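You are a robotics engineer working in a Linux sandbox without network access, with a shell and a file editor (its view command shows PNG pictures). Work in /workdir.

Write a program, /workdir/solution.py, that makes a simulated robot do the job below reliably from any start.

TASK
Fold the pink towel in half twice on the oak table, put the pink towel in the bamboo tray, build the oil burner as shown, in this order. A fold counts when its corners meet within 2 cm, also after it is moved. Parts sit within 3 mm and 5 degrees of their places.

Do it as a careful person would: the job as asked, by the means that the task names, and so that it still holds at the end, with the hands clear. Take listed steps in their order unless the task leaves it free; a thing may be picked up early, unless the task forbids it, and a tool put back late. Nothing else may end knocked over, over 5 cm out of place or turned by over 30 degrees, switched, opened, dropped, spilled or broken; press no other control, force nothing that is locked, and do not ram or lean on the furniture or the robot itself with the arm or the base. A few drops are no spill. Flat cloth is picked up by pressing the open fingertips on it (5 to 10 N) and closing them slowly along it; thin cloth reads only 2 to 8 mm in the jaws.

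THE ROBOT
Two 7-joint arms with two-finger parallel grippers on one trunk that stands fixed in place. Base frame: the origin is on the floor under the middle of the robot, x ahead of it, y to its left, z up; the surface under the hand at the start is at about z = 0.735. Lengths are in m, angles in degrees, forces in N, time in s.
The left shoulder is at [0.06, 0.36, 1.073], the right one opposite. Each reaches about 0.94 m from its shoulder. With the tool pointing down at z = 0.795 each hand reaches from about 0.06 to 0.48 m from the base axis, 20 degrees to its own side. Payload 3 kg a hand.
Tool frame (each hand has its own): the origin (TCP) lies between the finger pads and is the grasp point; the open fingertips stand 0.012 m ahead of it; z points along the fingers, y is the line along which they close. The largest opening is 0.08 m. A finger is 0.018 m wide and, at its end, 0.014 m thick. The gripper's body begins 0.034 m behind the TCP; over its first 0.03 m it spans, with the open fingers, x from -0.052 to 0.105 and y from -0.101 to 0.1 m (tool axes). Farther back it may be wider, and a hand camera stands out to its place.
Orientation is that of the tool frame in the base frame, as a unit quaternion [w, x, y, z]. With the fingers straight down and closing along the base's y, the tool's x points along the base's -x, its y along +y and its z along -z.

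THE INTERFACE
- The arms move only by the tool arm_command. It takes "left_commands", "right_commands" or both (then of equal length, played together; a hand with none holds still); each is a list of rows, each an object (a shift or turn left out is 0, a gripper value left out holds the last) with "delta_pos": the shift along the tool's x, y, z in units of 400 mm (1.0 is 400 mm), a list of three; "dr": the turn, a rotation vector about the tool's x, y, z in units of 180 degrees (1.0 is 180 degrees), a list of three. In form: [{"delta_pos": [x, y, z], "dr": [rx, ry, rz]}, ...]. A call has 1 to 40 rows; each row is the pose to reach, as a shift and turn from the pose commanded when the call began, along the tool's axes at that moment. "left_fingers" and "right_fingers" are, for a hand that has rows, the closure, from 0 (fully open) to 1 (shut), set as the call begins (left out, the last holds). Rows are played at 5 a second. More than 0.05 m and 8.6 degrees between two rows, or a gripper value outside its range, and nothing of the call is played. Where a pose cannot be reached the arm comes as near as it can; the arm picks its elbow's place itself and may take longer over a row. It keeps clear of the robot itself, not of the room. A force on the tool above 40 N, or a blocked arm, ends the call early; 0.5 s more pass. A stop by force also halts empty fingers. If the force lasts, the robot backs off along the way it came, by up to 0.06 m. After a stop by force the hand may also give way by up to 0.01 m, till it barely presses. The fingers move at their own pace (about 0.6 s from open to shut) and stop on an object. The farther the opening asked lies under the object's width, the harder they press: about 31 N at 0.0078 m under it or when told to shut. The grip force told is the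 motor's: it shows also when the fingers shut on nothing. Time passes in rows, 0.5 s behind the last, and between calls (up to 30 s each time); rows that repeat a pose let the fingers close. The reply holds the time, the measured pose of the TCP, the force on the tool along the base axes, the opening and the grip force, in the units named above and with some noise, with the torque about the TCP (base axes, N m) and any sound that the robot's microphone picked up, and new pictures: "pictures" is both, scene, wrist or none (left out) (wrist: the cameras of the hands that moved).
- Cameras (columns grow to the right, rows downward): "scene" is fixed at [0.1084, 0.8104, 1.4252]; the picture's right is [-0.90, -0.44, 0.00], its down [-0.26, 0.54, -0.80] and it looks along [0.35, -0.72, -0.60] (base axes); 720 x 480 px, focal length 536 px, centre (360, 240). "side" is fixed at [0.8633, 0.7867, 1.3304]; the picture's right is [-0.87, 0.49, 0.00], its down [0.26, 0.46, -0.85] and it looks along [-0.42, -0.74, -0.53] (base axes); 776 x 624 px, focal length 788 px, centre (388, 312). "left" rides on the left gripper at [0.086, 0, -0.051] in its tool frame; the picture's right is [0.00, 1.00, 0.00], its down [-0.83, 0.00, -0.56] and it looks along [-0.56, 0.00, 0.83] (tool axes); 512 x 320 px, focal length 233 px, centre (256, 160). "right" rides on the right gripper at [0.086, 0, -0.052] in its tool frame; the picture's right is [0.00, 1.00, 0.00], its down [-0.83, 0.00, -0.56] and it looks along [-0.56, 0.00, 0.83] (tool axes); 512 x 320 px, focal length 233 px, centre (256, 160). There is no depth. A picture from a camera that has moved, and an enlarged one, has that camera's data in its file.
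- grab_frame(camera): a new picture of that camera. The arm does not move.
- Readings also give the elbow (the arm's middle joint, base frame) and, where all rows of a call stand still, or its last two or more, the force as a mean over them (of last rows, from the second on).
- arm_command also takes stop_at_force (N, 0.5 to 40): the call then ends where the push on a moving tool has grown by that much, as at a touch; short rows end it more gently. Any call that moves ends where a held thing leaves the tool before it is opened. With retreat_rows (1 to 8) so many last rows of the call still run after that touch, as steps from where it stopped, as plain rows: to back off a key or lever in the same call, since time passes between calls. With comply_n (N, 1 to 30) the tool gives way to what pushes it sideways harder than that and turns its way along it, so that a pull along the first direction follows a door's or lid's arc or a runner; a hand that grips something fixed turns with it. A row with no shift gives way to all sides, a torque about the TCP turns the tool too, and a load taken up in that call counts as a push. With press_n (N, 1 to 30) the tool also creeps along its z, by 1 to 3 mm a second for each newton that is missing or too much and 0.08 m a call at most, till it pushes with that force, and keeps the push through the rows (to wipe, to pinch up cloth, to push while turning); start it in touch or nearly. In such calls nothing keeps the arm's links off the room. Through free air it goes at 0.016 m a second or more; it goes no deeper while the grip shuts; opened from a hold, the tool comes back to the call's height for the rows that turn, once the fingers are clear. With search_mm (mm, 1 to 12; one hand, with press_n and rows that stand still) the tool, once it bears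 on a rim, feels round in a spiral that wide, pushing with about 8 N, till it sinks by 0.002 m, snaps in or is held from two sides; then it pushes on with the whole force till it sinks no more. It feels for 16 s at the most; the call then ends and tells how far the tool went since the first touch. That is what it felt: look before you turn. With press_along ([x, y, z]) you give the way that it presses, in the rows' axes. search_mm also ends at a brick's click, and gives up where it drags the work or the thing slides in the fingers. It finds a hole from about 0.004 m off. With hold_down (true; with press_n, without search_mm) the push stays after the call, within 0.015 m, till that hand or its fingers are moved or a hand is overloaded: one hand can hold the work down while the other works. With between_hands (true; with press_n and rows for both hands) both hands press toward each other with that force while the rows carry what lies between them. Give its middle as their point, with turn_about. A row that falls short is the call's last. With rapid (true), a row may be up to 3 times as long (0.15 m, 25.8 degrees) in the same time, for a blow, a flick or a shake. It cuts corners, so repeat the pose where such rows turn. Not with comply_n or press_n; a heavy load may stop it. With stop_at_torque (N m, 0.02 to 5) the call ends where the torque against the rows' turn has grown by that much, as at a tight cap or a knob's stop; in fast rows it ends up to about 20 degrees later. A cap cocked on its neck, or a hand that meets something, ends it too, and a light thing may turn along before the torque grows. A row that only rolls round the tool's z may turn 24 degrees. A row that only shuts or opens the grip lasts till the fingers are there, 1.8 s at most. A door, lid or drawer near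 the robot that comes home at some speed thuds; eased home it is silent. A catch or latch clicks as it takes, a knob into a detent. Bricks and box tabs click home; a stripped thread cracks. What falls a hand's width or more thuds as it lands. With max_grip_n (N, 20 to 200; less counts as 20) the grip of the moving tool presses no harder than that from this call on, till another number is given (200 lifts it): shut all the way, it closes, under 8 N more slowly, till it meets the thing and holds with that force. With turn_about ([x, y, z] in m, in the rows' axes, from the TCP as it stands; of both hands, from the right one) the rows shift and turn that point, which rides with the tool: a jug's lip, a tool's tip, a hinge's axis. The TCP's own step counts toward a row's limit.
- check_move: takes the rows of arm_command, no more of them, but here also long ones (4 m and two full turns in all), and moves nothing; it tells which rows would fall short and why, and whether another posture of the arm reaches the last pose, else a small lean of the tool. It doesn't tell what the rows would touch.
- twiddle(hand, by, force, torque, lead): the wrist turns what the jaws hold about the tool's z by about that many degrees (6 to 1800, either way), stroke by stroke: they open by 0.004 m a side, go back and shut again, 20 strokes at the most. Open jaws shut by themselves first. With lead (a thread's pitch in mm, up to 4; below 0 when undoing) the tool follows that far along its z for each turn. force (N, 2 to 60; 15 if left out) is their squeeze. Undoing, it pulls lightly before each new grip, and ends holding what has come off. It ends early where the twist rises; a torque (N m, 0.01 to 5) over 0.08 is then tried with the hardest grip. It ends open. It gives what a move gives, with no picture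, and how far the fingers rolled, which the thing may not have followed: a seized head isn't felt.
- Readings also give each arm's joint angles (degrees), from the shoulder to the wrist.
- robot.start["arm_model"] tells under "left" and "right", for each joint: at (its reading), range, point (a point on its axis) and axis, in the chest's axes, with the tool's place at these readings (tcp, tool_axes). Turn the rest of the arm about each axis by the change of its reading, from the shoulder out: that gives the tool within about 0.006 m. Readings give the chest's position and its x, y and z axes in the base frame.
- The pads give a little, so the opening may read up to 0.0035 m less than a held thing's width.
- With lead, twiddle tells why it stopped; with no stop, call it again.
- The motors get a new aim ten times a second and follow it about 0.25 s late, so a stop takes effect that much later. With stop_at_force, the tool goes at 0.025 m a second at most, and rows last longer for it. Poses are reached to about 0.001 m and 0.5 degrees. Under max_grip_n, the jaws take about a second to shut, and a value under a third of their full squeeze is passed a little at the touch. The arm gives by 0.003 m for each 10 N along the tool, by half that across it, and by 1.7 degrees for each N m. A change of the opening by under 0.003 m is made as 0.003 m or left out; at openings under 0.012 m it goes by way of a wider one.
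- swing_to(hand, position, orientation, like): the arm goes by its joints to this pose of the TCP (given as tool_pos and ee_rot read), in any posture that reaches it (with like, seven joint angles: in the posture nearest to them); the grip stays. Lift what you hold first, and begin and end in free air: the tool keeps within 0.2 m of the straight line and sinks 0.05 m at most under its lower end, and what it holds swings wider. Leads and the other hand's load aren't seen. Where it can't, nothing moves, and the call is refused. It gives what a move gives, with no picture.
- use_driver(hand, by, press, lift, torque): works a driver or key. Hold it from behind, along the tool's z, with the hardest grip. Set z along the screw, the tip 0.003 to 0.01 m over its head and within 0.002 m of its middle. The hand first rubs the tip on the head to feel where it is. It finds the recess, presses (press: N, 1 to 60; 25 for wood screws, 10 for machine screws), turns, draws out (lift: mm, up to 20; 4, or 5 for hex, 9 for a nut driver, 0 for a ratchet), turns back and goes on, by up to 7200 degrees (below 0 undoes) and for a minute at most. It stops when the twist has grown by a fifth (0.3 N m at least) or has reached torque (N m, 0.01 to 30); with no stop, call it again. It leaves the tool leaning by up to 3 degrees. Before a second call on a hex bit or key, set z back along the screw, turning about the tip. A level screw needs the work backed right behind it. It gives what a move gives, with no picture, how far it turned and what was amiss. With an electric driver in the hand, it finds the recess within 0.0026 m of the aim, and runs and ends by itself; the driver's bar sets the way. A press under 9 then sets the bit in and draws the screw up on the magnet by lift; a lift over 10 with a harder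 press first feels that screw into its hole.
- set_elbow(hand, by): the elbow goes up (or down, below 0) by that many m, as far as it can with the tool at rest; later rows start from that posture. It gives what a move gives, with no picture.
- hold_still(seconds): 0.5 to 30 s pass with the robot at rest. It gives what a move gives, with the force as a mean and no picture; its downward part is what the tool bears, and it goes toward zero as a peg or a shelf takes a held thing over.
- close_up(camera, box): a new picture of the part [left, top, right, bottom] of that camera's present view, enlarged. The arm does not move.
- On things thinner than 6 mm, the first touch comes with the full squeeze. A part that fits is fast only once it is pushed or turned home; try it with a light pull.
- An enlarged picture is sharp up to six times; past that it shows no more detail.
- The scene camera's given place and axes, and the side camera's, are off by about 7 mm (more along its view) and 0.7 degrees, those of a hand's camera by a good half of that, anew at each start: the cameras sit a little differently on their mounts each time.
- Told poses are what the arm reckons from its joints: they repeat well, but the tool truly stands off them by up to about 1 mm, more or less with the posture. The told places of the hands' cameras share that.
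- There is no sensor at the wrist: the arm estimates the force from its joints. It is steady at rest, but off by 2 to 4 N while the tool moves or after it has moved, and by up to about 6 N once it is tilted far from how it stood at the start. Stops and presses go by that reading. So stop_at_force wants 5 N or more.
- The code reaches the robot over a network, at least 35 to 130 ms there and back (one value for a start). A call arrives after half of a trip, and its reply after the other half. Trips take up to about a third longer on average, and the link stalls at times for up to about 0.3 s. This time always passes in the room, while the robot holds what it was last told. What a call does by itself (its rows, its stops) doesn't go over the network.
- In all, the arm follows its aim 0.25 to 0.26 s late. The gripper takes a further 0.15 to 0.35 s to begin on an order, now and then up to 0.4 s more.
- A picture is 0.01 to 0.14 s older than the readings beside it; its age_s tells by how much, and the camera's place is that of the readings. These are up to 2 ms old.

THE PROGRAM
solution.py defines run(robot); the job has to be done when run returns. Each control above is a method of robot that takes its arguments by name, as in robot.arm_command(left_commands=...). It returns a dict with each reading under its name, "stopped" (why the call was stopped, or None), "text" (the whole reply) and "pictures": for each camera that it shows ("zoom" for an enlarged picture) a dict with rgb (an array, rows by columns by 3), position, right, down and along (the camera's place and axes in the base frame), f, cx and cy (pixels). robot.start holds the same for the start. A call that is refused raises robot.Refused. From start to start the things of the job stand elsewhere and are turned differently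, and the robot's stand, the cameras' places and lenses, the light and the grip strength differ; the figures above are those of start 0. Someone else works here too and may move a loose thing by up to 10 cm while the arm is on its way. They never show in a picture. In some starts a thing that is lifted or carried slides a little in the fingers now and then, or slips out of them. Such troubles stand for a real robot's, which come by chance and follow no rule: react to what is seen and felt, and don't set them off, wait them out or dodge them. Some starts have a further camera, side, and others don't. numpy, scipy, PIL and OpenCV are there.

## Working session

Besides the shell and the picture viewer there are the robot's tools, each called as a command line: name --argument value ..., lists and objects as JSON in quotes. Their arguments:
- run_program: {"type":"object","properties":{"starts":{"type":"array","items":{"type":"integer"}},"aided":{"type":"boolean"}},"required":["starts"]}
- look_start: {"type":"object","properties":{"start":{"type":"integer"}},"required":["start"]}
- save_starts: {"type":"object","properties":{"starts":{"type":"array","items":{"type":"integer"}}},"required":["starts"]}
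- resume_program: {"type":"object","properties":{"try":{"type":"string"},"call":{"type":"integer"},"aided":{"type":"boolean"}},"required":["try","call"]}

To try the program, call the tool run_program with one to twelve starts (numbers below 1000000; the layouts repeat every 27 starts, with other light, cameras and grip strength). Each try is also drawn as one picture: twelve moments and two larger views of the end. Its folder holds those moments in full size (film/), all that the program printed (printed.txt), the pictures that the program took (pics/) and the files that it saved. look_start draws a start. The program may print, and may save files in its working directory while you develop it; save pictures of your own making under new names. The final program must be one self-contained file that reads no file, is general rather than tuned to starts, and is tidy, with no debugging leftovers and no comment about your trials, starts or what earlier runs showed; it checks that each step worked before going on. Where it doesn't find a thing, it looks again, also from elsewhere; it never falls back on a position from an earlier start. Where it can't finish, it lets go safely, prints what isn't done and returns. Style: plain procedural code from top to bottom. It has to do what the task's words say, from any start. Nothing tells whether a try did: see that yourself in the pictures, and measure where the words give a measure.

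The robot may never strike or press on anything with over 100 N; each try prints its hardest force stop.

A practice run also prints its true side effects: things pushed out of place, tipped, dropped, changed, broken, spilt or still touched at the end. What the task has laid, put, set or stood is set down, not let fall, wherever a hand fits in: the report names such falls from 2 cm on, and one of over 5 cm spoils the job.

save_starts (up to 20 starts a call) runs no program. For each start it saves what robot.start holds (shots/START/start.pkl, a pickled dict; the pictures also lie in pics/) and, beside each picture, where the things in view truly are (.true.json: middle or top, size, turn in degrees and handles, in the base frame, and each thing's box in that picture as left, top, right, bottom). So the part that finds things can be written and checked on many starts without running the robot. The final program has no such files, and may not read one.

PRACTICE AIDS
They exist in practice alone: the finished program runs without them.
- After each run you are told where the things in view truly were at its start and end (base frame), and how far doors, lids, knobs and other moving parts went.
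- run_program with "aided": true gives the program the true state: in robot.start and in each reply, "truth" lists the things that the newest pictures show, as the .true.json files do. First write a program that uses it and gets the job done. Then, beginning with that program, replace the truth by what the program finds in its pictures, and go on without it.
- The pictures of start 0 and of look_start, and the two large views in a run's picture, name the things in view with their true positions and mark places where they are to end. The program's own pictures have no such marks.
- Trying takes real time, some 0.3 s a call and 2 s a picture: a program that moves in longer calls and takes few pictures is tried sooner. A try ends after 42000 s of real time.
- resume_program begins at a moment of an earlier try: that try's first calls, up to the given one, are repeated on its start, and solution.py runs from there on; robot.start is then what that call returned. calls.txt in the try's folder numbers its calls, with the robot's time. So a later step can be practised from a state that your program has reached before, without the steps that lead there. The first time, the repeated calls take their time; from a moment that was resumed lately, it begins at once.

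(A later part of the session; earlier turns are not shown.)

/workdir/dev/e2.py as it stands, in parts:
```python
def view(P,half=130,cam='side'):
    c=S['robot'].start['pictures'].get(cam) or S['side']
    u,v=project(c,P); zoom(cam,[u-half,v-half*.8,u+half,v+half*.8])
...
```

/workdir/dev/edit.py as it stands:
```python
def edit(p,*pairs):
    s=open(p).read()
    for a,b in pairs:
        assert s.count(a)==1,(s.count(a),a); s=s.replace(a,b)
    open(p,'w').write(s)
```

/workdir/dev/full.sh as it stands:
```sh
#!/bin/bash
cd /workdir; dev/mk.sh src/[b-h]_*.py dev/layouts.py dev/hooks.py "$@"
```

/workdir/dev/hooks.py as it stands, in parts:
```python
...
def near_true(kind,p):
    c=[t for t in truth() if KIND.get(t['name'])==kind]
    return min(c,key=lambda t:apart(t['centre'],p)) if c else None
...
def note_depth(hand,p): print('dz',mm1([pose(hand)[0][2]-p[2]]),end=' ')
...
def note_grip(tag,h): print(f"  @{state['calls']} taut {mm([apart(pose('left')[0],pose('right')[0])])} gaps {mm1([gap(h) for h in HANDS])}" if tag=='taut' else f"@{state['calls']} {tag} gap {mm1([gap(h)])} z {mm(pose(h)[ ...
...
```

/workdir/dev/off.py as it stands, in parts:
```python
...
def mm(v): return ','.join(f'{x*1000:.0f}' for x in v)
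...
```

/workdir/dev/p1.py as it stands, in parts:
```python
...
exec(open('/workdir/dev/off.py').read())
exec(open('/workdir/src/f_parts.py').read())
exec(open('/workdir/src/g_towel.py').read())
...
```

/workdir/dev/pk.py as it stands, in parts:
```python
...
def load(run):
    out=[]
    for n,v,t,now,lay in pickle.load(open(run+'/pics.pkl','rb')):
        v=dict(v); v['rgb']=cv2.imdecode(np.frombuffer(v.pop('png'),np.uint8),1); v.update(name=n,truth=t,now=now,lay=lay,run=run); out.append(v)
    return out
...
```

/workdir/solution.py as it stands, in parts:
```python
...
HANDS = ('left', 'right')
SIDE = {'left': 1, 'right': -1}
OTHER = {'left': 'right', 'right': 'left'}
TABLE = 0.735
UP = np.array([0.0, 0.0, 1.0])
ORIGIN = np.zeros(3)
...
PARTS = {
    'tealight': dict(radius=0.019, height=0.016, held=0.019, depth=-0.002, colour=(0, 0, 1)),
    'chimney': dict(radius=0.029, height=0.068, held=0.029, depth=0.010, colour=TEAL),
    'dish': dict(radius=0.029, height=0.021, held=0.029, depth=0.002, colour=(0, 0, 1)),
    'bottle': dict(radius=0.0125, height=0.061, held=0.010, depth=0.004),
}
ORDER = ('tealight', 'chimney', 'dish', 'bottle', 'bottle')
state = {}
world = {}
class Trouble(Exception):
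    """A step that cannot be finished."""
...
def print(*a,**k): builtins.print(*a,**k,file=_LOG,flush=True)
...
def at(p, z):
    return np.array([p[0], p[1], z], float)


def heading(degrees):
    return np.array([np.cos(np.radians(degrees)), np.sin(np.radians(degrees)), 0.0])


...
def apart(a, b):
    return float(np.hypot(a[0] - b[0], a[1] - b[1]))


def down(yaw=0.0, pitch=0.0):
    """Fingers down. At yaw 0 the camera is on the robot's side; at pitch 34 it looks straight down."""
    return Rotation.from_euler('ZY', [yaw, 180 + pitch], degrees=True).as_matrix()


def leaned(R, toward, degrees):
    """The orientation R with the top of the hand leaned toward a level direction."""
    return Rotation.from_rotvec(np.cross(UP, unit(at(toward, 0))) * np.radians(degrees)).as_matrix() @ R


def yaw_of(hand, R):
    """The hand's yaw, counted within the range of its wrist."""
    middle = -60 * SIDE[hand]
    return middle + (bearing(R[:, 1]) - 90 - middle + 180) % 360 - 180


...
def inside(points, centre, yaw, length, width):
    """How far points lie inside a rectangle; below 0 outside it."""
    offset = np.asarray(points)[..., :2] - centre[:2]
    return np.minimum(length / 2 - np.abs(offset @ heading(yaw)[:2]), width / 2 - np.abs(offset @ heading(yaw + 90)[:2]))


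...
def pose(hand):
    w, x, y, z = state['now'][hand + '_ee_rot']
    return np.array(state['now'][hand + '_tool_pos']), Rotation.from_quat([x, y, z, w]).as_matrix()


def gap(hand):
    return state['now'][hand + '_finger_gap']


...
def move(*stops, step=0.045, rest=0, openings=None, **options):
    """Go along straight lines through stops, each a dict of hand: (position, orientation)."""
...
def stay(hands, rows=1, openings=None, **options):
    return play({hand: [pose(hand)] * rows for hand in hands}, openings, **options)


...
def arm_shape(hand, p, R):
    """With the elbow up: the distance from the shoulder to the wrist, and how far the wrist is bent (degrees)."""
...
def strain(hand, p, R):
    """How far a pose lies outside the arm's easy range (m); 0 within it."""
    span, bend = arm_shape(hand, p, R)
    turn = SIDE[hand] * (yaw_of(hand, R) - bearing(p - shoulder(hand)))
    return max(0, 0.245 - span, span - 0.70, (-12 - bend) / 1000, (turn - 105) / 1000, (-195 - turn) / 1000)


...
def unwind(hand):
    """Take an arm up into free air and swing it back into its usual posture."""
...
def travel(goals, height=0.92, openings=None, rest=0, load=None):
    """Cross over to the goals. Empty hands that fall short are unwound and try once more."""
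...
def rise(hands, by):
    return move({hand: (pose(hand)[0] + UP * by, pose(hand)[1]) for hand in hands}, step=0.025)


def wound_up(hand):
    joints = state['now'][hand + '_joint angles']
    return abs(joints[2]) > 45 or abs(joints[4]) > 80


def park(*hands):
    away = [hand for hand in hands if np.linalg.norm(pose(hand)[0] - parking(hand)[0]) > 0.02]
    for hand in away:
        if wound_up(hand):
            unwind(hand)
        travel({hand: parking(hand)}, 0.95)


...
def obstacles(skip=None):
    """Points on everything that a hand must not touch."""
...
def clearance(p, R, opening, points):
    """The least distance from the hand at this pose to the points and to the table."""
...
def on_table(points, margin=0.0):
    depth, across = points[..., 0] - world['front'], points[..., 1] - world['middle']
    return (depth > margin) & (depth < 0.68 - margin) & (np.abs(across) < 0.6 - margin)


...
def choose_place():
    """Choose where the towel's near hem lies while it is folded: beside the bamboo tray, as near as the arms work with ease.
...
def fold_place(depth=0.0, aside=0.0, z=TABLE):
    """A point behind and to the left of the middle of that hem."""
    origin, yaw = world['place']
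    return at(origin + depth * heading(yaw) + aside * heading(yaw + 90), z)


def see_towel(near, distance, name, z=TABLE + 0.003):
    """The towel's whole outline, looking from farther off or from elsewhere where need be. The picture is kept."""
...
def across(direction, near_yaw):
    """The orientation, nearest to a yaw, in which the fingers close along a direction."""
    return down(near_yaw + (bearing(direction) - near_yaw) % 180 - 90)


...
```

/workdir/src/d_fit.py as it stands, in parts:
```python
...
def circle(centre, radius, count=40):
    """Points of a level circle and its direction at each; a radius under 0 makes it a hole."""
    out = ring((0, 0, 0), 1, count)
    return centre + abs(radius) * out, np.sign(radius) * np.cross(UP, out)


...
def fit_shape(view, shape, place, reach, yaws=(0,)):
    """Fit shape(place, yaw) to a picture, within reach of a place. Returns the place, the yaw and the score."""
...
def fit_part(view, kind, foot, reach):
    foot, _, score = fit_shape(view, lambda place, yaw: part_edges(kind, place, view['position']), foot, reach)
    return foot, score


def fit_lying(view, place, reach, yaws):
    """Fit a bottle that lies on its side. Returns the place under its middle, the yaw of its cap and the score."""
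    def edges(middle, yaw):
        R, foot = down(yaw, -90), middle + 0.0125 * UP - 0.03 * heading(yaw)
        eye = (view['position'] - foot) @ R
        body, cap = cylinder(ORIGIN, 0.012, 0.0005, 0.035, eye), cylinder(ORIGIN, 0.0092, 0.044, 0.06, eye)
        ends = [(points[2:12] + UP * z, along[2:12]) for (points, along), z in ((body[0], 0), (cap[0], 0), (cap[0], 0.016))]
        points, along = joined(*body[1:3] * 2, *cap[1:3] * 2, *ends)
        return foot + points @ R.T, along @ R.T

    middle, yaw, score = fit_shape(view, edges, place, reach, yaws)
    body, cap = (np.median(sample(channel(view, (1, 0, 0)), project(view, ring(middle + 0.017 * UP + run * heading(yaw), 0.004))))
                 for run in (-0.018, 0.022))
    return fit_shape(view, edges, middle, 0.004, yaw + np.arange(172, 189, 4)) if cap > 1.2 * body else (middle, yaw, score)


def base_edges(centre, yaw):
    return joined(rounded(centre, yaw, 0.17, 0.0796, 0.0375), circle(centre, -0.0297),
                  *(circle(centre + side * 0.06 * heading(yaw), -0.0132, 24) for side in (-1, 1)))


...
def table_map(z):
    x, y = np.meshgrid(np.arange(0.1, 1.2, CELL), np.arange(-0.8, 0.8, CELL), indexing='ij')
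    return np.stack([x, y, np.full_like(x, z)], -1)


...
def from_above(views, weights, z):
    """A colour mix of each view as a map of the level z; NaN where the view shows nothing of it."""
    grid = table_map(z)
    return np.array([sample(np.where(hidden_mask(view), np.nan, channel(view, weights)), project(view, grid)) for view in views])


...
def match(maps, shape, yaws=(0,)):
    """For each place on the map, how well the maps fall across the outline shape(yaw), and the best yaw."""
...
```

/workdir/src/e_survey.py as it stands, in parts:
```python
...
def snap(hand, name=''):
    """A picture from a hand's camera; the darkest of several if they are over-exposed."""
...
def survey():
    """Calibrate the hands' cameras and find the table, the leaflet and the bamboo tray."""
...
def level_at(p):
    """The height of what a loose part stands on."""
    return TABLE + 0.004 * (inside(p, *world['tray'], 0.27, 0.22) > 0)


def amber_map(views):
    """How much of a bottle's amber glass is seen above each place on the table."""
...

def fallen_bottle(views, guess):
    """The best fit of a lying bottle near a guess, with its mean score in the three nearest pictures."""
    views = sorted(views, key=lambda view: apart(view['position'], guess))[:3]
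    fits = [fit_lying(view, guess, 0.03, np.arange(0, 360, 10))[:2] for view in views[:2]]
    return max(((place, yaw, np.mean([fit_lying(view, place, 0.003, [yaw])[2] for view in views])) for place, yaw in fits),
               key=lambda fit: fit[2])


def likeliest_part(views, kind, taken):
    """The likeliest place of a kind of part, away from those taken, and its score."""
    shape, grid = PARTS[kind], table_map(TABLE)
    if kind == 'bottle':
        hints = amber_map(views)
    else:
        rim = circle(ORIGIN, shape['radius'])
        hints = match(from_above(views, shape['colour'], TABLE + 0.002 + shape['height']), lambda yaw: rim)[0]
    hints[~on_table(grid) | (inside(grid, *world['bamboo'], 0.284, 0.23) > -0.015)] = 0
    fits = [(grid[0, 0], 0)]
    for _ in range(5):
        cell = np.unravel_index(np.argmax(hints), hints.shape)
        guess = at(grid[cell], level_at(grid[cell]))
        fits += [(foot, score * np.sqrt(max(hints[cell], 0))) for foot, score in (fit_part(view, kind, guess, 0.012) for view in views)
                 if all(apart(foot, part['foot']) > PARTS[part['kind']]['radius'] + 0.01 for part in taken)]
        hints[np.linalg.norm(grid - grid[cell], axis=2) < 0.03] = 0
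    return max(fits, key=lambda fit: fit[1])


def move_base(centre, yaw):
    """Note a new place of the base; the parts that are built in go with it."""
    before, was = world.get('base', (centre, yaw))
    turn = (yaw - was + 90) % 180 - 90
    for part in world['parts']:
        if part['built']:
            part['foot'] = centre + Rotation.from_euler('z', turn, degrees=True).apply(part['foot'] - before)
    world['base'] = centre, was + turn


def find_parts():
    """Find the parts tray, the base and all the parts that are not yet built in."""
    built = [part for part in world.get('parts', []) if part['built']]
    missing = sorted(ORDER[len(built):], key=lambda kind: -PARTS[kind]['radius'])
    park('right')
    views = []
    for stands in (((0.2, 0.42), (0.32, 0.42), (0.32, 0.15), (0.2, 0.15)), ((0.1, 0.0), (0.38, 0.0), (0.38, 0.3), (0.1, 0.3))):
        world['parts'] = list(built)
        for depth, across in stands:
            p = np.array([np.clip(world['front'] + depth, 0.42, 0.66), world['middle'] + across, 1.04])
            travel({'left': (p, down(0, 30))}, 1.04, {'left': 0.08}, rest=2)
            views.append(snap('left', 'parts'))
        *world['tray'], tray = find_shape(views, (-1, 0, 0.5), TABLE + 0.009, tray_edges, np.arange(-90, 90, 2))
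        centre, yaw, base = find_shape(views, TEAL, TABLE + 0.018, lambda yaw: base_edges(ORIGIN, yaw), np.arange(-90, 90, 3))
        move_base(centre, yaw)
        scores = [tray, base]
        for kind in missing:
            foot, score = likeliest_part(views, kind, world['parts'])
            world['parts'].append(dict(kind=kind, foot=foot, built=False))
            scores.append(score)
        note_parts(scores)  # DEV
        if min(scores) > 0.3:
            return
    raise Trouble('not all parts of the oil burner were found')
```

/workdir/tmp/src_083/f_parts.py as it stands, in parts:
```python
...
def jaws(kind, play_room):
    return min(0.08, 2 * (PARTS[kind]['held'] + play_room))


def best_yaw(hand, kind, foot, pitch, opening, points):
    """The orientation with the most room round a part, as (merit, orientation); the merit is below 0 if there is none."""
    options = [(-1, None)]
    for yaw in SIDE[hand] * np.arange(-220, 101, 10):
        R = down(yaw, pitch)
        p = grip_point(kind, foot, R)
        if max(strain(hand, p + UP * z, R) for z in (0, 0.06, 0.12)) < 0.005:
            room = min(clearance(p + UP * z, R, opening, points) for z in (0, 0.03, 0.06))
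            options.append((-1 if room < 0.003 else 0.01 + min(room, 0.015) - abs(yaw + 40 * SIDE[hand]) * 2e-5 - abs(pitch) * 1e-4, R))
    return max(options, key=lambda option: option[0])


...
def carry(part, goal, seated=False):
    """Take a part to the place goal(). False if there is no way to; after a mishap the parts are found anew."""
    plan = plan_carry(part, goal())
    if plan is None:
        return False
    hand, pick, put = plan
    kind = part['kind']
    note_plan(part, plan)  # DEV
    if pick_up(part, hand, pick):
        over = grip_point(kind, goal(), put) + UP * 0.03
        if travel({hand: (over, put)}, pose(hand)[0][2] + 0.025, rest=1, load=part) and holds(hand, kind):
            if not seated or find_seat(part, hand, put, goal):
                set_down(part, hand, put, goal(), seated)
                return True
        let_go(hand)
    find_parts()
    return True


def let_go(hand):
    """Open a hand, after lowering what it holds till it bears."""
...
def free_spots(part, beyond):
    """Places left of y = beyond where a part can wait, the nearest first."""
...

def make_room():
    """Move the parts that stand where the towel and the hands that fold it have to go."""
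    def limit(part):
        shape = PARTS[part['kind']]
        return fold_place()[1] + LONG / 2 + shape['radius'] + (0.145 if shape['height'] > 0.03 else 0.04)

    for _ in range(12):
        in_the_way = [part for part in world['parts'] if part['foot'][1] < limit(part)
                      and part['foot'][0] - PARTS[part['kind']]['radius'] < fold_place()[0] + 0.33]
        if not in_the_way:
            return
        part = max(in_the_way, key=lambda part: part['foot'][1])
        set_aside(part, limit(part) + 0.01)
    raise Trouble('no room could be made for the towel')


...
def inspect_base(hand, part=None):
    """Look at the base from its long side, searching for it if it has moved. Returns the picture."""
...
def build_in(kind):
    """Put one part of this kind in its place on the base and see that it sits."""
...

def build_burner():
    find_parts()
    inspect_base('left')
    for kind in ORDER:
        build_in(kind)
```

View /workdir/tmp/a.png

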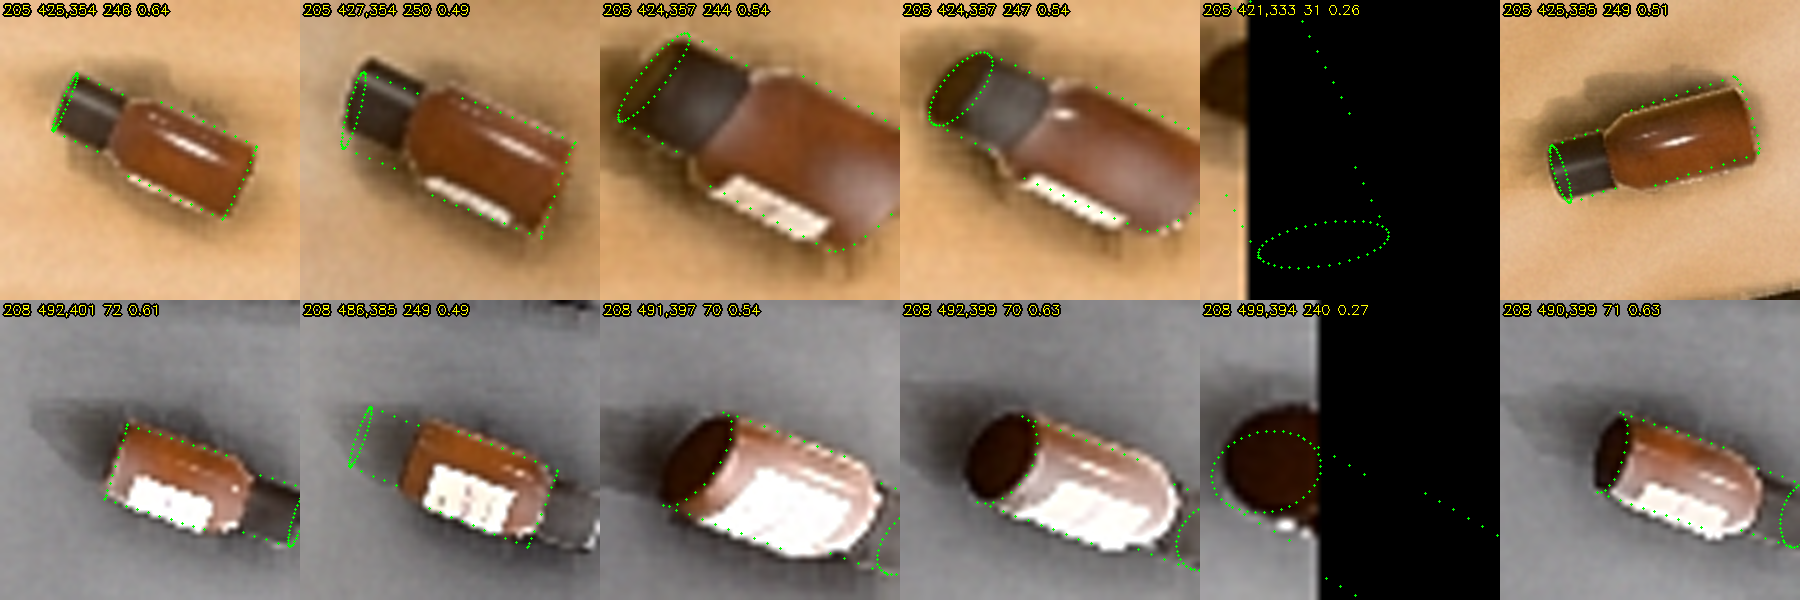

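```bash
cd /workdir; python3 - <<'E'
import sys; sys.path.insert(0,'dev'); from edit import edit
s=open('src/d_fit.py').read(); a=s.index("    middle, yaw, score = fit_shape(view, edges, place, reach, yaws)"); b=s.index("\n\ndef base_edges")
open('src/d_fit.py','w').write(s[:a]+"    return fit_shape(view, edges, place, reach, yaws)\n"+s[b:])
s=open('src/e_survey.py').read(); a=s.index("def fallen_bottle"); b=s.index("def move_base")
open('src/e_survey.py','w').write(s[:a]+'''def fallen_bottle(views, guess):
    """The fit of a lying bottle near a guess, either way round, that suits the nearest pictures best."""
    views, fits = sorted(views, key=lambda view: apart(view['position'], guess))[:3], []
    for middle, yaw, _ in (fit_lying(view, guess, 0.03, np.arange(0, 360, 12)) for view in views[:2]):
        for back, turn in ((0, 0), (0, 180), (0.017, 180)):
            each = [fit_lying(view, middle - back * heading(yaw), 0.004, [yaw + turn]) for view in views]
            fits.append((*each[0][:2], np.mean([fit[2] for fit in each])))
    return max(fits, key=lambda fit: fit[2])


def likeliest_part(views, kind, taken):
    """The likeliest part of a kind, away from those taken: its place, its yaw if it lies on its side, and its score."""
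    shape, grid = PARTS[kind], table_map(TABLE)
    if kind == 'bottle':
        hints = amber_map(views)
    else:
        rim = circle(ORIGIN, shape['radius'])
        hints = match(from_above(views, shape['colour'], TABLE + 0.002 + shape['height']), lambda yaw: rim)[0]
    hints[~on_table(grid) | (inside(grid, *world['bamboo'], 0.284, 0.23) > -0.015)] = 0
    best = grid[0, 0], None, 0
    for _ in range(5):
        cell = np.unravel_index(np.argmax(hints), hints.shape)
        guess, weight = at(grid[cell], level_at(grid[cell])), np.sqrt(max(hints[cell], 0))
        fits = [(foot, None, score) for foot, score in (fit_part(view, kind, guess, 0.012) for view in views)]
        if kind == 'bottle' and 0.7 * weight > max(0.3, best[2]) and all(fit[2] < 0.6 for fit in fits):
            fits.append(fallen_bottle(views, guess))
        for foot, lies, score in fits:
            free = all(apart(foot, part['foot']) > (PARTS[part['kind']]['radius'] + 0.01 if part['lies'] is None else 0.04)
                       for part in taken)
            if free and score * weight > best[2] and (lies is None or score > 0.43):
                best = foot, lies, score * weight
        hints[np.linalg.norm(grid - grid[cell], axis=2) < 0.03] = 0
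    return best


'''+s[b:])
edit('src/e_survey.py',('''            foot, score = likeliest_part(views, kind, world['parts'])
            world['parts'].append(dict(kind=kind, foot=foot, built=False))''','''            foot, lies, score = likeliest_part(views, kind, world['parts'])
            world['parts'].append(dict(kind=kind, foot=foot, lies=lies, built=False))'''),
('''            p = np.array([np.clip(world['front'] + depth, 0.42, 0.66), world['middle'] + across, 1.04])
            travel({'left': (p, down(0, 30))}''','''            y = world['middle'] + across
            x = np.clip(world['front'] + depth, 0.42, min(0.66, 0.62 + 0.7 * y))
            travel({'left': (np.array([x, y, 1.04]), down(0, 30))}'''))
edit('src/f_parts.py',
('''            room = min(clearance(p + UP * z, R, opening, points) for z in (0, 0.03, 0.06))
''','''            room = grip_room(p, R, opening, jaws(kind, 0.002), points)
'''),
('''def best_yaw(''','''def grip_room(p, R, opening, shut, points):
    """The least room that the hand has while it comes down to a pose and closes its jaws."""
    return min(*(clearance(p + UP * z, R, opening, points) for z in (0, 0.03, 0.06)), clearance(p, R, shut, points))


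def best_yaw('''),
('''        let_go(hand)
    find_parts()
    return True
''','''        let_go(hand)
    take_stock()
    return True
'''),
('''def make_room():''','''def hold_on(grip, place, yaw):
    """The hand's pose for a grip that is given for a bottle at the origin, at yaw 0."""
    turn = Rotation.from_euler('z', yaw, degrees=True).as_matrix()
    return place + turn @ grip[0], turn @ grip[1]


def plan_raising(part):
    """A hand, its grip on a lying bottle and the pose in which it lets go, or None.

    A slanted hand takes the cap and swings the bottle upright. Without room for that, the bottle is first laid elsewhere."""
    points, place = obstacles(part), (part['foot'], part['lies'])
    lying, upright = ((0.026, 0, 0.0195), down(0, 50)), ((-0.007, 0, 0.056), down(0, -40))
    by_body = [((-0.008, 0, 0.016 + abs(lean) * 0.0003), leaned(down(skew + half, pitch), (0, 1), lean))
               for lean in (0, 10, -10) for skew in (0, 15, -15) for pitch in (0, 20, -12, 35) for half in (0, 180)]

    def works(hand, grip, place, bend):
        p, R = hold_on(grip, *place)
        return (all(strain(hand, p + UP * z, R) < 0.003 and arm_shape(hand, p + UP * z, R)[1] > bend for z in (0, 0.1))
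                and grip_room(p, R, 0.048, 0.024, points) > 0.001)

    for hand in HANDS:
        places = [(spot, -yaw * SIDE[hand]) for spot in free_spots(part, -1)[::3] for yaw in (90, 60, 120, 30)]
        handy = [other for other in places if other[0][2] == TABLE and works(hand, lying, other, 25)][:12]
        plans = [(grip, grip, handy, 0) for grip in by_body]
        plans.insert(0 if place[0][2] == TABLE else len(plans), (lying, upright, places, 15))
        for take, leave, goals, bend in plans:
            for goal in goals if works(hand, take, place, bend) else ():
                if works(hand, leave, goal, bend):
                    return hand, take, hold_on(leave, *goal)
    return None


def raise_bottle(part, hand, grip, goal):
    """Take a lying bottle with this grip and set it down with the hand at the goal."""
    park(OTHER[hand])
    p, R = hold_on(grip, part['foot'], part['lies'])
    travel({hand: (p + UP * 0.05, R)}, 0.92, {hand: 0.048}, rest=1)
    middle, yaw, score = fit_lying(snap(hand, 'lying'), part['foot'], 0.01, part['lies'] + np.arange(-9, 10, 3))
    note_lying(part, middle, yaw, score, grip, goal)  # DEV
    p, R = hold_on(grip, middle, yaw)
    if score > 0.3 and move({hand: (p + UP * 0.03, R)}):
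        move({hand: (p, R)}, step=0.004, stop_at_force=8)
        stay([hand], 1, {hand: 0}, max_grip_n=20)
        note_grip('raise', hand)  # DEV
        p, R = goal
        if gap(hand) > 0.014 and travel({hand: (p + UP * 0.015, R)}, 0.85, rest=2, load=part):
            move({hand: (p - UP * 0.006, R)}, step=0.0015, stop_at_force=5)
            note_depth(hand, p)  # DEV
            stay([hand], 2, {hand: 0.04})
        let_go(hand)
    travel({hand: (at(pose(hand)[0], 0.95), down(-40 * SIDE[hand]))}, 0.95)
    if wound_up(hand):
        unwind(hand)


def take_stock():
    """Find the parts anew, and stand a bottle up again if it has fallen over."""
    for _ in range(7):
        find_parts()
        fallen = [part for part in world['parts'] if part['lies'] is not None]
        if not fallen:
            return
        plan = plan_raising(fallen[0])
        if plan is None:
            break
        raise_bottle(fallen[0], *plan)
    raise Trouble('a bottle has fallen over and could not be stood up')


def make_room():'''),
('''def build_burner():
    find_parts()''','''def build_burner():
    take_stock()'''))
open('dev/hooks.py','a').write('''def note_lying(part,m,y,q,grip,goal):
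    t=near_true('bottle',m); print(f"@{state['calls']} LYING {mm(m)} {y:.0f} d {mm((m-part['foot'])[:2])},{y-part['lies']:.0f} q {q:.2f} {'cap' if grip[0][0]>0 else 'body'} -> {mm(goal[0])} {yaw_of('left',goal[1]):.0f}",t and f"true {mm(t['centre'])}",np.round(state['now']['left_joint angles']).astype(int).tolist())
''')
E
cat > dev/top.py <<'E'
def _run(robot):
    state.update(robot=robot,now=robot.start)
    survey(); find_parts(); choose_place()
    edge = see_towel(fold_place(0.15), 0.38, 'heap')
    heap = np.concatenate([edge.mean(0) + (edge[::3] - edge.mean(0)) * share for share in np.arange(0.2, 1.01, 0.1)])
    world['heap'] = np.concatenate([heap + UP * z for z in (0.005, 0.025)])
    rng=np.random.default_rng(int(robot.start['left_tool_pos'][0]*1e4+robot.start['right_tool_pos'][2]*1e4))
    try:
        def topple():
            park('right')
            for part in rng.permutation([p for p in world['parts'] if p['kind']=='bottle' and not p['built']]):
                for yaw in rng.permutation(np.arange(0,360,15)):
                    h=heading(yaw); a,b=(part['foot']+h*k+UP*.064 for k in(-.035,.03)); R=across(np.cross(h,UP),-40); P=obstacles(part)
                    if on_table(part['foot']+h*.07,.05) and all(strain('left',q,R)==0 and clearance(q,R,0,P)>.008 for q in(a,b)):
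                        travel({'left':(a,R)},.92,{'left':0}); move({'left':(b,R)},step=.012); rise(['left'],.06); print('TOPPLE',mm(part['foot']),yaw); take_stock(); return
        topple(); make_room(); take_stock(); inspect_base('left')
        for k,kind in enumerate(ORDER):
            if k==3: topple()
            build_in(kind)
    except Trouble as t: print('TROUBLE',t)
    park(*HANDS)
E
cat > dev/l3.py <<'E'
exec(open('/workdir/dev/off.py').read()); exec(open('/workdir/src/f_parts.py').read())
import time
for r,i in (('205',12),('208',8),('208',12),('209',4),('204',0)):
    W=[v for v in load('/workdir/runs/083_start'+r) if v['name']=='parts']; world.clear(); world.update(W[min(i+3,len(W)-1)]['lay']['world']); L=W[-1]['lay']['world']; world.update(tray=L['tray'],base=L['base']); W=W[i:i+4]; state['now']=W[0]['now']
    n=len(world['parts']); t=time.time()
    for kind in sorted(ORDER[n:],key=lambda k:-PARTS[k]['radius']):
        f,l,q=likeliest_part(W,kind,[dict({'lies':None},**p) for p in world['parts']]); world['parts'].append(dict(kind=kind,foot=f,lies=l,built=False)); print(r,kind,mm(f),l,round(q,2),end='; ')
    print(round(time.time()-t,1))
    for p in world['parts']:
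        if p.get('lies') is not None:
            t=time.time(); pl=plan_raising(p); print(pl and (pl[0],pl[1][0],mm(pl[2][0]),yaw_of('left',pl[2][1])),time.time()-t)
E
python3 dev/l3.py; dev/full.sh dev/top.py; python3 dev/lint.py solution.py | grep -v "unused local"; python3 dev/tt.py '083_*' 900 | sed -E 's/<[^>]*> //g; s/@[0-9]+ BEF [^@]*//; s/ z[0-9]+:/:/' | head -5; grep -h "limit at" runs/083_*/log.txt | grep -c "row 2"
```

```text
205 bottle 421,356,735 253.4320154677778 0.44; 6.6
('left', (-0.008, 0, 0.016), '424,302,751', np.float64(-90.0)) 0.27769970893859863
208 bottle 352,366,735 None 0.75; 208 bottle 492,401,739 72.2963318741489 0.42; 5.0
('left', (-0.008, 0, 0.016), '476,206,751', np.float64(-90.0)) 0.28548598289489746
208 bottle 351,368,735 None 0.5; 208 bottle 493,400,739 431.89186239473844 0.35; 4.5
('left', (-0.008, 0, 0.016), '476,206,751', np.float64(-90.0)) 0.30008816719055176
209 chimney 454,431,735 None 0.69; 209 dish 533,212,739 None 0.87; 209 tealight 389,361,735 None 0.9; 209 bottle 540,477,735 None 0.68; 209 bottle 493,309,739 None 0.42; 4.1
204 chimney 475,502,735 None 0.68; 204 dish 506,42,735 None 0.84; 204 tealight 647,242,739 None 0.93; 204 bottle 669,509,735 None 0.63; 204 bottle 436,325,735 None 0.62; 4.2
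unused ['time', 'warnings', 'OP2', 'experiment']
longest 29033
== 083_start200 BB260 b0.0 T307 PP392 !F40@105 e2.5 T373 Ul [416,163 .89] 1r(None) g3.6 d0/[] 1l(None) T480 1l(None) T359 PP400 e2.5 !F40@211 T369 [410,154 .95] e7.8 D59/14 [209,158 .94] est19 !F40@271 b7.0 [199,157 .95] est22 1r(None) g4.8 d0/[] 1l(None) T480 1l(None) T338 PP404 !F40@361 T361 [415,151 .96] e6.7 D61/14 [214,156 .93] est24 1r(None) g4.2 d0/[] 1l(None) T480 1l(None) T346 PP400 !F40@493 T356 Ul [408,151 .96] e7.0 D60/14 [211,156 .93] est20 !F40@554 b8.4 [210,158 .92] est18 teal:0.8/.92 chim:0.4/.72 dish:0.8/.78 bott:0.5/.68 bott:1.2/.64 
END t 1151.7 calls 647
== 083_start201 B-267 1l(None) d0/[] 1r(None) T478 1l(None) T344 PQ391 !F40@134 T334 PP401 e2.3 T369 [426,156 .93] e7.8 D50/14 [208,153 .94] est30 1r(None) g2.7 d0/[] 1l(None) T479 1l(None) T348 PP402 !slip@286 T365 Ul [413,154 .95] D46/14 [401,152 .96] e11.3 D48/12 [208,157 .95] est34 1r(None) g5.1 d0/[] 1l(None) T479 1l(None) T356 PP397 !slip@438 e0.0 m2.5 !F40@450 T355 Ul [418,154 .94] e7.4 D50/14 [204,154 .96] est26 1r(None) g2.7 d0/[] 1l(None) T480 1l(None) T348 PP400 e2.3 !F40@576 T368 Ul [417,156 .92] D45/14 [210,157 .93] est18 !F40@638 b8.2 [208,156 .94] est19 teal:0.3/.92 chim:0.4/.67 dish:0.5/.66 bott:1.0/.71 bott:0.6/.67 
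END t 1348.9 calls 731
== 083_start202 BB190 1l(None) d0/[] 1r(None) T479 !LIM@73 m133.9 Ul d0/[] 1l(None) T480 d0/[] 1r(None) T479 1l(None) T358 PP400 T370 [416,151 .95] e10.0 D70/14 [209,154 .93] est9 b10.8 [213,161 .88] est13 teal:1.1/.87 chim:0.5/.59 dish:0.8/.59 bott:1.1/.58 bott:0.7/.70 
10
```

```bash
cd /workdir && ls && wc -l src/* solution.py && cat dev/top.py && cat dev/full.sh && cat dev/final.py
```

```text
dev
pics
runs
shots
solution.py
src
start0
tmp
    41 src/a_head.py
   312 src/b_motion.py
   164 src/c_see.py
   262 src/d_fit.py
   158 src/e_survey.py
   288 src/f_parts.py
   554 src/g_towel.py
    27 src/h_main.py
  1945 solution.py
  3751 total
def _run(robot):
    state.update(robot=robot,now=robot.start)
    survey(); find_parts(); choose_place()
    edge = see_towel(fold_place(0.15), 0.38, 'heap')
    heap = np.concatenate([edge.mean(0) + (edge[::3] - edge.mean(0)) * share for share in np.arange(0.2, 1.01, 0.1)])
    world['heap'] = np.concatenate([heap + UP * z for z in (0.005, 0.025)])
    rng=np.random.default_rng(int(robot.start['left_tool_pos'][0]*1e4+robot.start['right_tool_pos'][2]*1e4))
    try:
        def topple():
            park('right')
            for part in rng.permutation([p for p in world['parts'] if p['kind']=='bottle' and not p['built']]):
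                for yaw in rng.permutation(np.arange(0,360,15)):
                    h=heading(yaw); a,b=(part['foot']+h*k+UP*.064 for k in(-.035,.03)); R=across(np.cross(h,UP),-40); P=obstacles(part)
                    if on_table(part['foot']+h*.07,.05) and all(strain('left',q,R)==0 and clearance(q,R,0,P)>.008 for q in(a,b)):
                        travel({'left':(a,R)},.92,{'left':0}); move({'left':(b,R)},step=.012); rise(['left'],.06); print('TOPPLE',mm(part['foot']),yaw); take_stock(); return
        topple(); make_room(); take_stock(); inspect_base('left')
        for k,kind in enumerate(ORDER):
            if k==3: topple()
            build_in(kind)
    except Trouble as t: print('TROUBLE',t)
    park(*HANDS)
#!/bin/bash
cd /workdir; dev/mk.sh src/[b-h]_*.py dev/layouts.py dev/hooks.py "$@"
# build the final solution.py from src
import re,glob,ast
s=''.join(open(f).read() for f in sorted(glob.glob('/workdir/src/[a-h]_*.py')))
s=''.join(l for l in s.splitlines(True) if not l.rstrip().endswith('# DEV'))
s=s.replace("def snap(hand, name=''):","def snap(hand):").replace("distance, name='', ","distance, ").replace("distance, name, ","distance, ").replace("snap(hand, name)","snap(hand)")
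s=re.sub(r"(snap\((?:hand|other|'left'|'right')), '[a-z ]+'(?: \+ kind)?\)",r"\1)",s)
s=re.sub(r", '(?:spread|heap|strip|packet|tip|tips|base|bamboo)'(?=[,)])",lambda m:m[0],s)
s=re.sub(r"((?:look_at|see_towel)\(.*?, 0\.\d+), '[a-z]+'",r"\1",s)
s=re.sub(r"\n{4,}","\n\n\n",s).rstrip()+'\n'
ast.parse(s); open('/workdir/tmp/final.py','w').write(s); print(s.count('\n'),'lines')
```

```bash
cd /workdir && cat src/f_parts.py
```

```text
# ---------------------------------------------------------------- handling the burner's parts

def grip_point(kind, foot, R):
    """Where the hand holds an upright part; a tilted hand holds it higher, to keep its fingertips clear."""
    shape = PARTS[kind]
    return foot + UP * (shape['height'] - shape['depth'] + 0.012 * (abs(R[2, 2]) - 1) + 0.009 * abs(R[2, 0]))


def jaws(kind, play_room):
    return min(0.08, 2 * (PARTS[kind]['held'] + play_room))


def grip_room(p, R, opening, shut, points):
    """The least room that the hand has while it comes down to a pose and closes its jaws."""
    return min(*(clearance(p + UP * z, R, opening, points) for z in (0, 0.03, 0.06)), clearance(p, R, shut, points))


def best_yaw(hand, kind, foot, pitch, opening, points):
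    """The orientation with the most room round a part, as (merit, orientation); the merit is below 0 if there is none."""
    options = [(-1, None)]
    for yaw in SIDE[hand] * np.arange(-220, 101, 10):
        R = down(yaw, pitch)
        p = grip_point(kind, foot, R)
        if max(strain(hand, p + UP * z, R) for z in (0, 0.06, 0.12)) < 0.005:
            room = grip_room(p, R, opening, jaws(kind, 0.002), points)
            options.append((-1 if room < 0.003 else 0.01 + min(room, 0.015) - abs(yaw + 40 * SIDE[hand]) * 2e-5 - abs(pitch) * 1e-4, R))
    return max(options, key=lambda option: option[0])


def plan_carry(part, goal):
    """A hand and its orientations for picking a part up and for setting it down at the goal, or None."""
    kind, points = part['kind'], obstacles(part)
    for hand in HANDS:
        plans = []
        for pitch in (0, 10, -10, 20, -20, 30, -30, 40):
            pick = best_yaw(hand, kind, part['foot'], pitch, jaws(kind, 0.012), points)
            put = best_yaw(hand, kind, goal, pitch, jaws(kind, 0.006), points)
            if min(pick[0], put[0]) > 0:
                plans.append((pick[0] + put[0], pick[1], put[1]))
        if plans:
            return hand, *max(plans, key=lambda plan: plan[0])[1:]
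    return None


def holds(hand, kind):
    return abs(gap(hand) - 2 * PARTS[kind]['held'] + 0.0015) < 0.004


def pick_up(part, hand, R):
    """Look closely at a part and grip it. False if it is not where it was."""
    kind = part['kind']
    park(OTHER[hand])
    travel({hand: (grip_point(kind, part['foot'], R) + UP * 0.06, R)}, 0.9, {hand: jaws(kind, 0.012)}, rest=1)
    foot, score = fit_part(snap(hand, 'pre ' + kind), kind, part['foot'], 0.014)
    note_fit('pre', kind, foot, score)  # DEV
    if score < 0.42:
        return False
    part['foot'], p = foot, grip_point(kind, foot, R)
    if move({hand: (p + UP * 0.035, R)}) and move({hand: (p, R)}, step=0.005, stop_at_force=8):
        foot, score = fit_part(snap(hand, 'at ' + kind), kind, foot, 0.002)
        note_fit('at', kind, foot, score)  # DEV
        if score > 0.35 and apart(foot, p) < 0.004:
            stay([hand], 1, {hand: 0}, max_grip_n=20)
            if holds(hand, kind):
                return True
            stay([hand], 1, {hand: jaws(kind, 0.012)})
    rise([hand], 0.06)
    return False


def set_down(part, hand, R, foot, seated):
    """Lower the held part till it bears, feel for its seat if it stands high, and let go. Notes whether it sank home."""
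    p = grip_point(part['kind'], foot, R)
    if move({hand: (p + UP * 0.015, R)}, step=0.01, rest=1):
        move({hand: (p - UP * 0.004, R)}, step=0.0015, stop_at_force=5)
    note_depth(hand, p)  # DEV
    if seated and pose(hand)[0][2] > p[2] + 0.003 and holds(hand, part['kind']):
        stay([hand], 3, press_n=6, search_mm=5, press_along=(R.T @ -UP).tolist())
        note_depth(hand, p)  # DEV
    part.update(foot=at(pose(hand)[0], foot[2]), home=seated and pose(hand)[0][2] < p[2] + 0.0035)
    stay([hand], 1, {hand: jaws(part['kind'], 0.006)})
    rise([hand], 0.05)


def carry(part, goal, seated=False):
    """Take a part to the place goal(). False if there is no way to; after a mishap the parts are found anew."""
    plan = plan_carry(part, goal())
    if plan is None:
        return False
    hand, pick, put = plan
    kind = part['kind']
    note_plan(part, plan)  # DEV
    if pick_up(part, hand, pick):
        over = grip_point(kind, goal(), put) + UP * 0.03
        if travel({hand: (over, put)}, pose(hand)[0][2] + 0.025, rest=1, load=part) and holds(hand, kind):
            if not seated or find_seat(part, hand, put, goal):
                set_down(part, hand, put, goal(), seated)
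                return True
        let_go(hand)
    take_stock()
    return True


def let_go(hand):
    """Open a hand, after lowering what it holds till it bears."""
    if 0.0015 < gap(hand) < 0.07 and state['now'][hand + '_grip_force'] > 8:
        p, R = pose(hand)
        move({hand: (at(p, TABLE + 0.015), R)}, step=0.003, stop_at_force=6)
    stay([hand], 1, {hand: min(0.08, gap(hand) + 0.02)})
    rise([hand], 0.05)


def free_spots(part, beyond):
    """Places left of y = beyond where a part can wait, the nearest first."""
    radius, points = PARTS[part['kind']]['radius'], obstacles(part)
    points = points[points[:, 2] < 0.83]
    others = [other['foot'] for other in world['parts'] if other is not part]
    spots = [np.array([world['front'] + depth, world['middle'] + across, 0.0])
             for depth in np.arange(0.08, 0.5, 0.02) for across in np.arange(0.0, 0.55, 0.02)]
    spots = [at(p, level_at(p)) for p in spots
             if p[1] > beyond and strain('left', at(p, 0.83), down(-40)) == 0
             and np.linalg.norm((points - p)[:, :2], axis=1).min() > radius + 0.014
             and inside(p, *world['base'], 0.17, 0.08) < -radius - 0.04 and all(apart(p, foot) > 0.085 for foot in others)]
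    return sorted(spots, key=lambda p: apart(p, part['foot']))


def set_aside(part, beyond):
    if not any(carry(part, lambda: spot) for spot in free_spots(part, beyond)[:40:3]):
        raise Trouble('the ' + part['kind'] + ' cannot be moved')


def hold_on(grip, place, yaw):
    """The hand's pose for a grip that is given for a bottle at the origin, at yaw 0."""
    turn = Rotation.from_euler('z', yaw, degrees=True).as_matrix()
    return place + turn @ grip[0], turn @ grip[1]


def plan_raising(part):
    """A hand, its grip on a lying bottle and the pose in which it lets go, or None.

    A slanted hand takes the cap and swings the bottle upright. Without room for that, the bottle is first laid elsewhere."""
    points, place = obstacles(part), (part['foot'], part['lies'])
    lying, upright = ((0.026, 0, 0.0195), down(0, 50)), ((-0.007, 0, 0.056), down(0, -40))
    by_body = [((-0.008, 0, 0.016 + abs(lean) * 0.0003), leaned(down(skew + half, pitch), (0, 1), lean))
               for lean in (0, 10, -10) for skew in (0, 15, -15) for pitch in (0, 20, -12, 35) for half in (0, 180)]

    def works(hand, grip, place, bend):
        p, R = hold_on(grip, *place)
        return (all(strain(hand, p + UP * z, R) < 0.003 and arm_shape(hand, p + UP * z, R)[1] > bend for z in (0, 0.1))
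                and grip_room(p, R, 0.048, 0.024, points) > 0.001)

    for hand in HANDS:
        places = [(spot, -yaw * SIDE[hand]) for spot in free_spots(part, -1)[::3] for yaw in (90, 60, 120, 30)]
        handy = [other for other in places if other[0][2] == TABLE and works(hand, lying, other, 25)][:12]
        plans = [(grip, grip, handy, 0) for grip in by_body]
        plans.insert(0 if place[0][2] == TABLE else len(plans), (lying, upright, places, 15))
        for take, leave, goals, bend in plans:
            for goal in goals if works(hand, take, place, bend) else ():
                if works(hand, leave, goal, bend):
                    return hand, take, hold_on(leave, *goal)
    return None


def raise_bottle(part, hand, grip, goal):
    """Take a lying bottle with this grip and set it down with the hand at the goal."""
    park(OTHER[hand])
    p, R = hold_on(grip, part['foot'], part['lies'])
    travel({hand: (p + UP * 0.05, R)}, 0.92, {hand: 0.048}, rest=1)
    middle, yaw, score = fit_lying(snap(hand, 'lying'), part['foot'], 0.01, part['lies'] + np.arange(-9, 10, 3))
    note_lying(part, middle, yaw, score, grip, goal)  # DEV
    p, R = hold_on(grip, middle, yaw)
    if score > 0.3 and move({hand: (p + UP * 0.03, R)}):
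        move({hand: (p, R)}, step=0.004, stop_at_force=8)
        stay([hand], 1, {hand: 0}, max_grip_n=20)
        note_grip('raise', hand)  # DEV
        p, R = goal
        if gap(hand) > 0.014 and travel({hand: (p + UP * 0.015, R)}, 0.85, rest=2, load=part):
            move({hand: (p - UP * 0.006, R)}, step=0.0015, stop_at_force=5)
            note_depth(hand, p)  # DEV
            stay([hand], 2, {hand: 0.04})
        let_go(hand)
    travel({hand: (at(pose(hand)[0], 0.95), down(-40 * SIDE[hand]))}, 0.95)
    if wound_up(hand):
        unwind(hand)


def take_stock():
    """Find the parts anew, and stand a bottle up again if it has fallen over."""
    for _ in range(7):
        find_parts()
        fallen = [part for part in world['parts'] if part['lies'] is not None]
        if not fallen:
            return
        plan = plan_raising(fallen[0])
        if plan is None:
            break
        raise_bottle(fallen[0], *plan)
    raise Trouble('a bottle has fallen over and could not be stood up')


def make_room():
    """Move the parts that stand where the towel and the hands that fold it have to go."""
    def limit(part):
        shape = PARTS[part['kind']]
        return fold_place()[1] + LONG / 2 + shape['radius'] + (0.145 if shape['height'] > 0.03 else 0.04)

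    for _ in range(12):
        in_the_way = [part for part in world['parts'] if part['foot'][1] < limit(part)
                      and part['foot'][0] - PARTS[part['kind']]['radius'] < fold_place()[0] + 0.33]
        if not in_the_way:
            return
        part = max(in_the_way, key=lambda part: part['foot'][1])
        set_aside(part, limit(part) + 0.01)
    raise Trouble('no room could be made for the towel')


# ---------------------------------------------------------------- building the burner

def seat_for(kind):
    """Where the foot of the next part of this kind belongs."""
    centre, yaw = world['base']
    if kind != 'bottle':
        return centre + UP * (0.0545 if kind == 'dish' else -0.006)
    taken = sum(part['built'] and part['kind'] == 'bottle' for part in world['parts'])
    return centre + (-0.06 if taken else 0.06) * heading(yaw) - UP * 0.006


def fit_base(view, part=None):
    """Refine the base's place from a picture, leaving out what the parts hide. True if it is seen there."""
    view = dict(view, **{'in the way': [(other['kind'], other['foot']) for other in world['parts'] if other['built'] or other is part]})
    centre, yaw, score = fit_shape(view, base_edges, world['base'][0], 0.012, world['base'][1] + np.arange(-6, 7, 3))
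    note_base(centre, yaw, score)  # DEV
    if score > 0.5:
        move_base(centre, yaw)
    return score > 0.25


def inspect_base(hand, part=None):
    """Look at the base from its long side, searching for it if it has moved. Returns the picture."""
    for _ in range(3):
        centre, yaw = world['base']
        yaws = sorted((yaw + 90 + turn for turn in (-360, -180, 0, 180)), key=lambda yaw: abs(yaw + 40 * SIDE[hand]))[:2]
        view = look_at(hand, centre, 0.2, 'base', [yaw + turn for turn in (0, 30, -30) for yaw in yaws], (0, -10, 45, -20))
        if fit_base(view, part):
            return view
        views = [view, look_at(hand, centre, 0.36, 'base')]
        move_base(*find_shape(views, TEAL, centre[2], lambda yaw: base_edges(ORIGIN, yaw), np.arange(-90, 90, 3))[:2])
    raise Trouble('the base of the oil burner was not found')


def find_seat(part, hand, R, goal):
    """With a part held over its seat, check the base's place once more and follow it. False if the part is lost."""
    kind = part['kind']
    part['foot'] = pose(hand)[0] - grip_point(kind, ORIGIN, R)
    if fit_base(snap(hand, 'over ' + kind), part):
        return True
    inspect_base(hand)
    return travel({hand: (grip_point(kind, goal(), R) + UP * 0.03, R)}, 0.85, rest=1, load=part) and holds(hand, kind)


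def sits(view, part, seat):
    """Whether a part sank home and is seen in its place. All but the tealight have a seat that centres them."""
    foot, score = fit_part(view, part['kind'], seat, 0.012)
    note_fit('seated', part['kind'], foot, score, seat)  # DEV
    return part.get('home') and score > 0.3 and apart(foot, seat) < (0.0025 if part['kind'] == 'tealight' else 0.006)


def build_in(kind):
    """Put one part of this kind in its place on the base and see that it sits."""
    for _ in range(6):
        part = min((part for part in world['parts'] if part['kind'] == kind and not part['built']),
                   key=lambda part: apart(part['foot'], seat_for(kind)))
        if not carry(part, lambda: seat_for(kind), seated=True):
            set_aside(part, -1)
        view = inspect_base('left', part)
        if any(part is other for other in world['parts']) and sits(view, part, seat_for(kind)):
            part.update(foot=seat_for(kind), built=True)
            return
    raise Trouble('the ' + kind + ' does not sit in its place')


def build_burner():
    take_stock()
    inspect_base('left')
    for kind in ORDER:
        build_in(kind)
```

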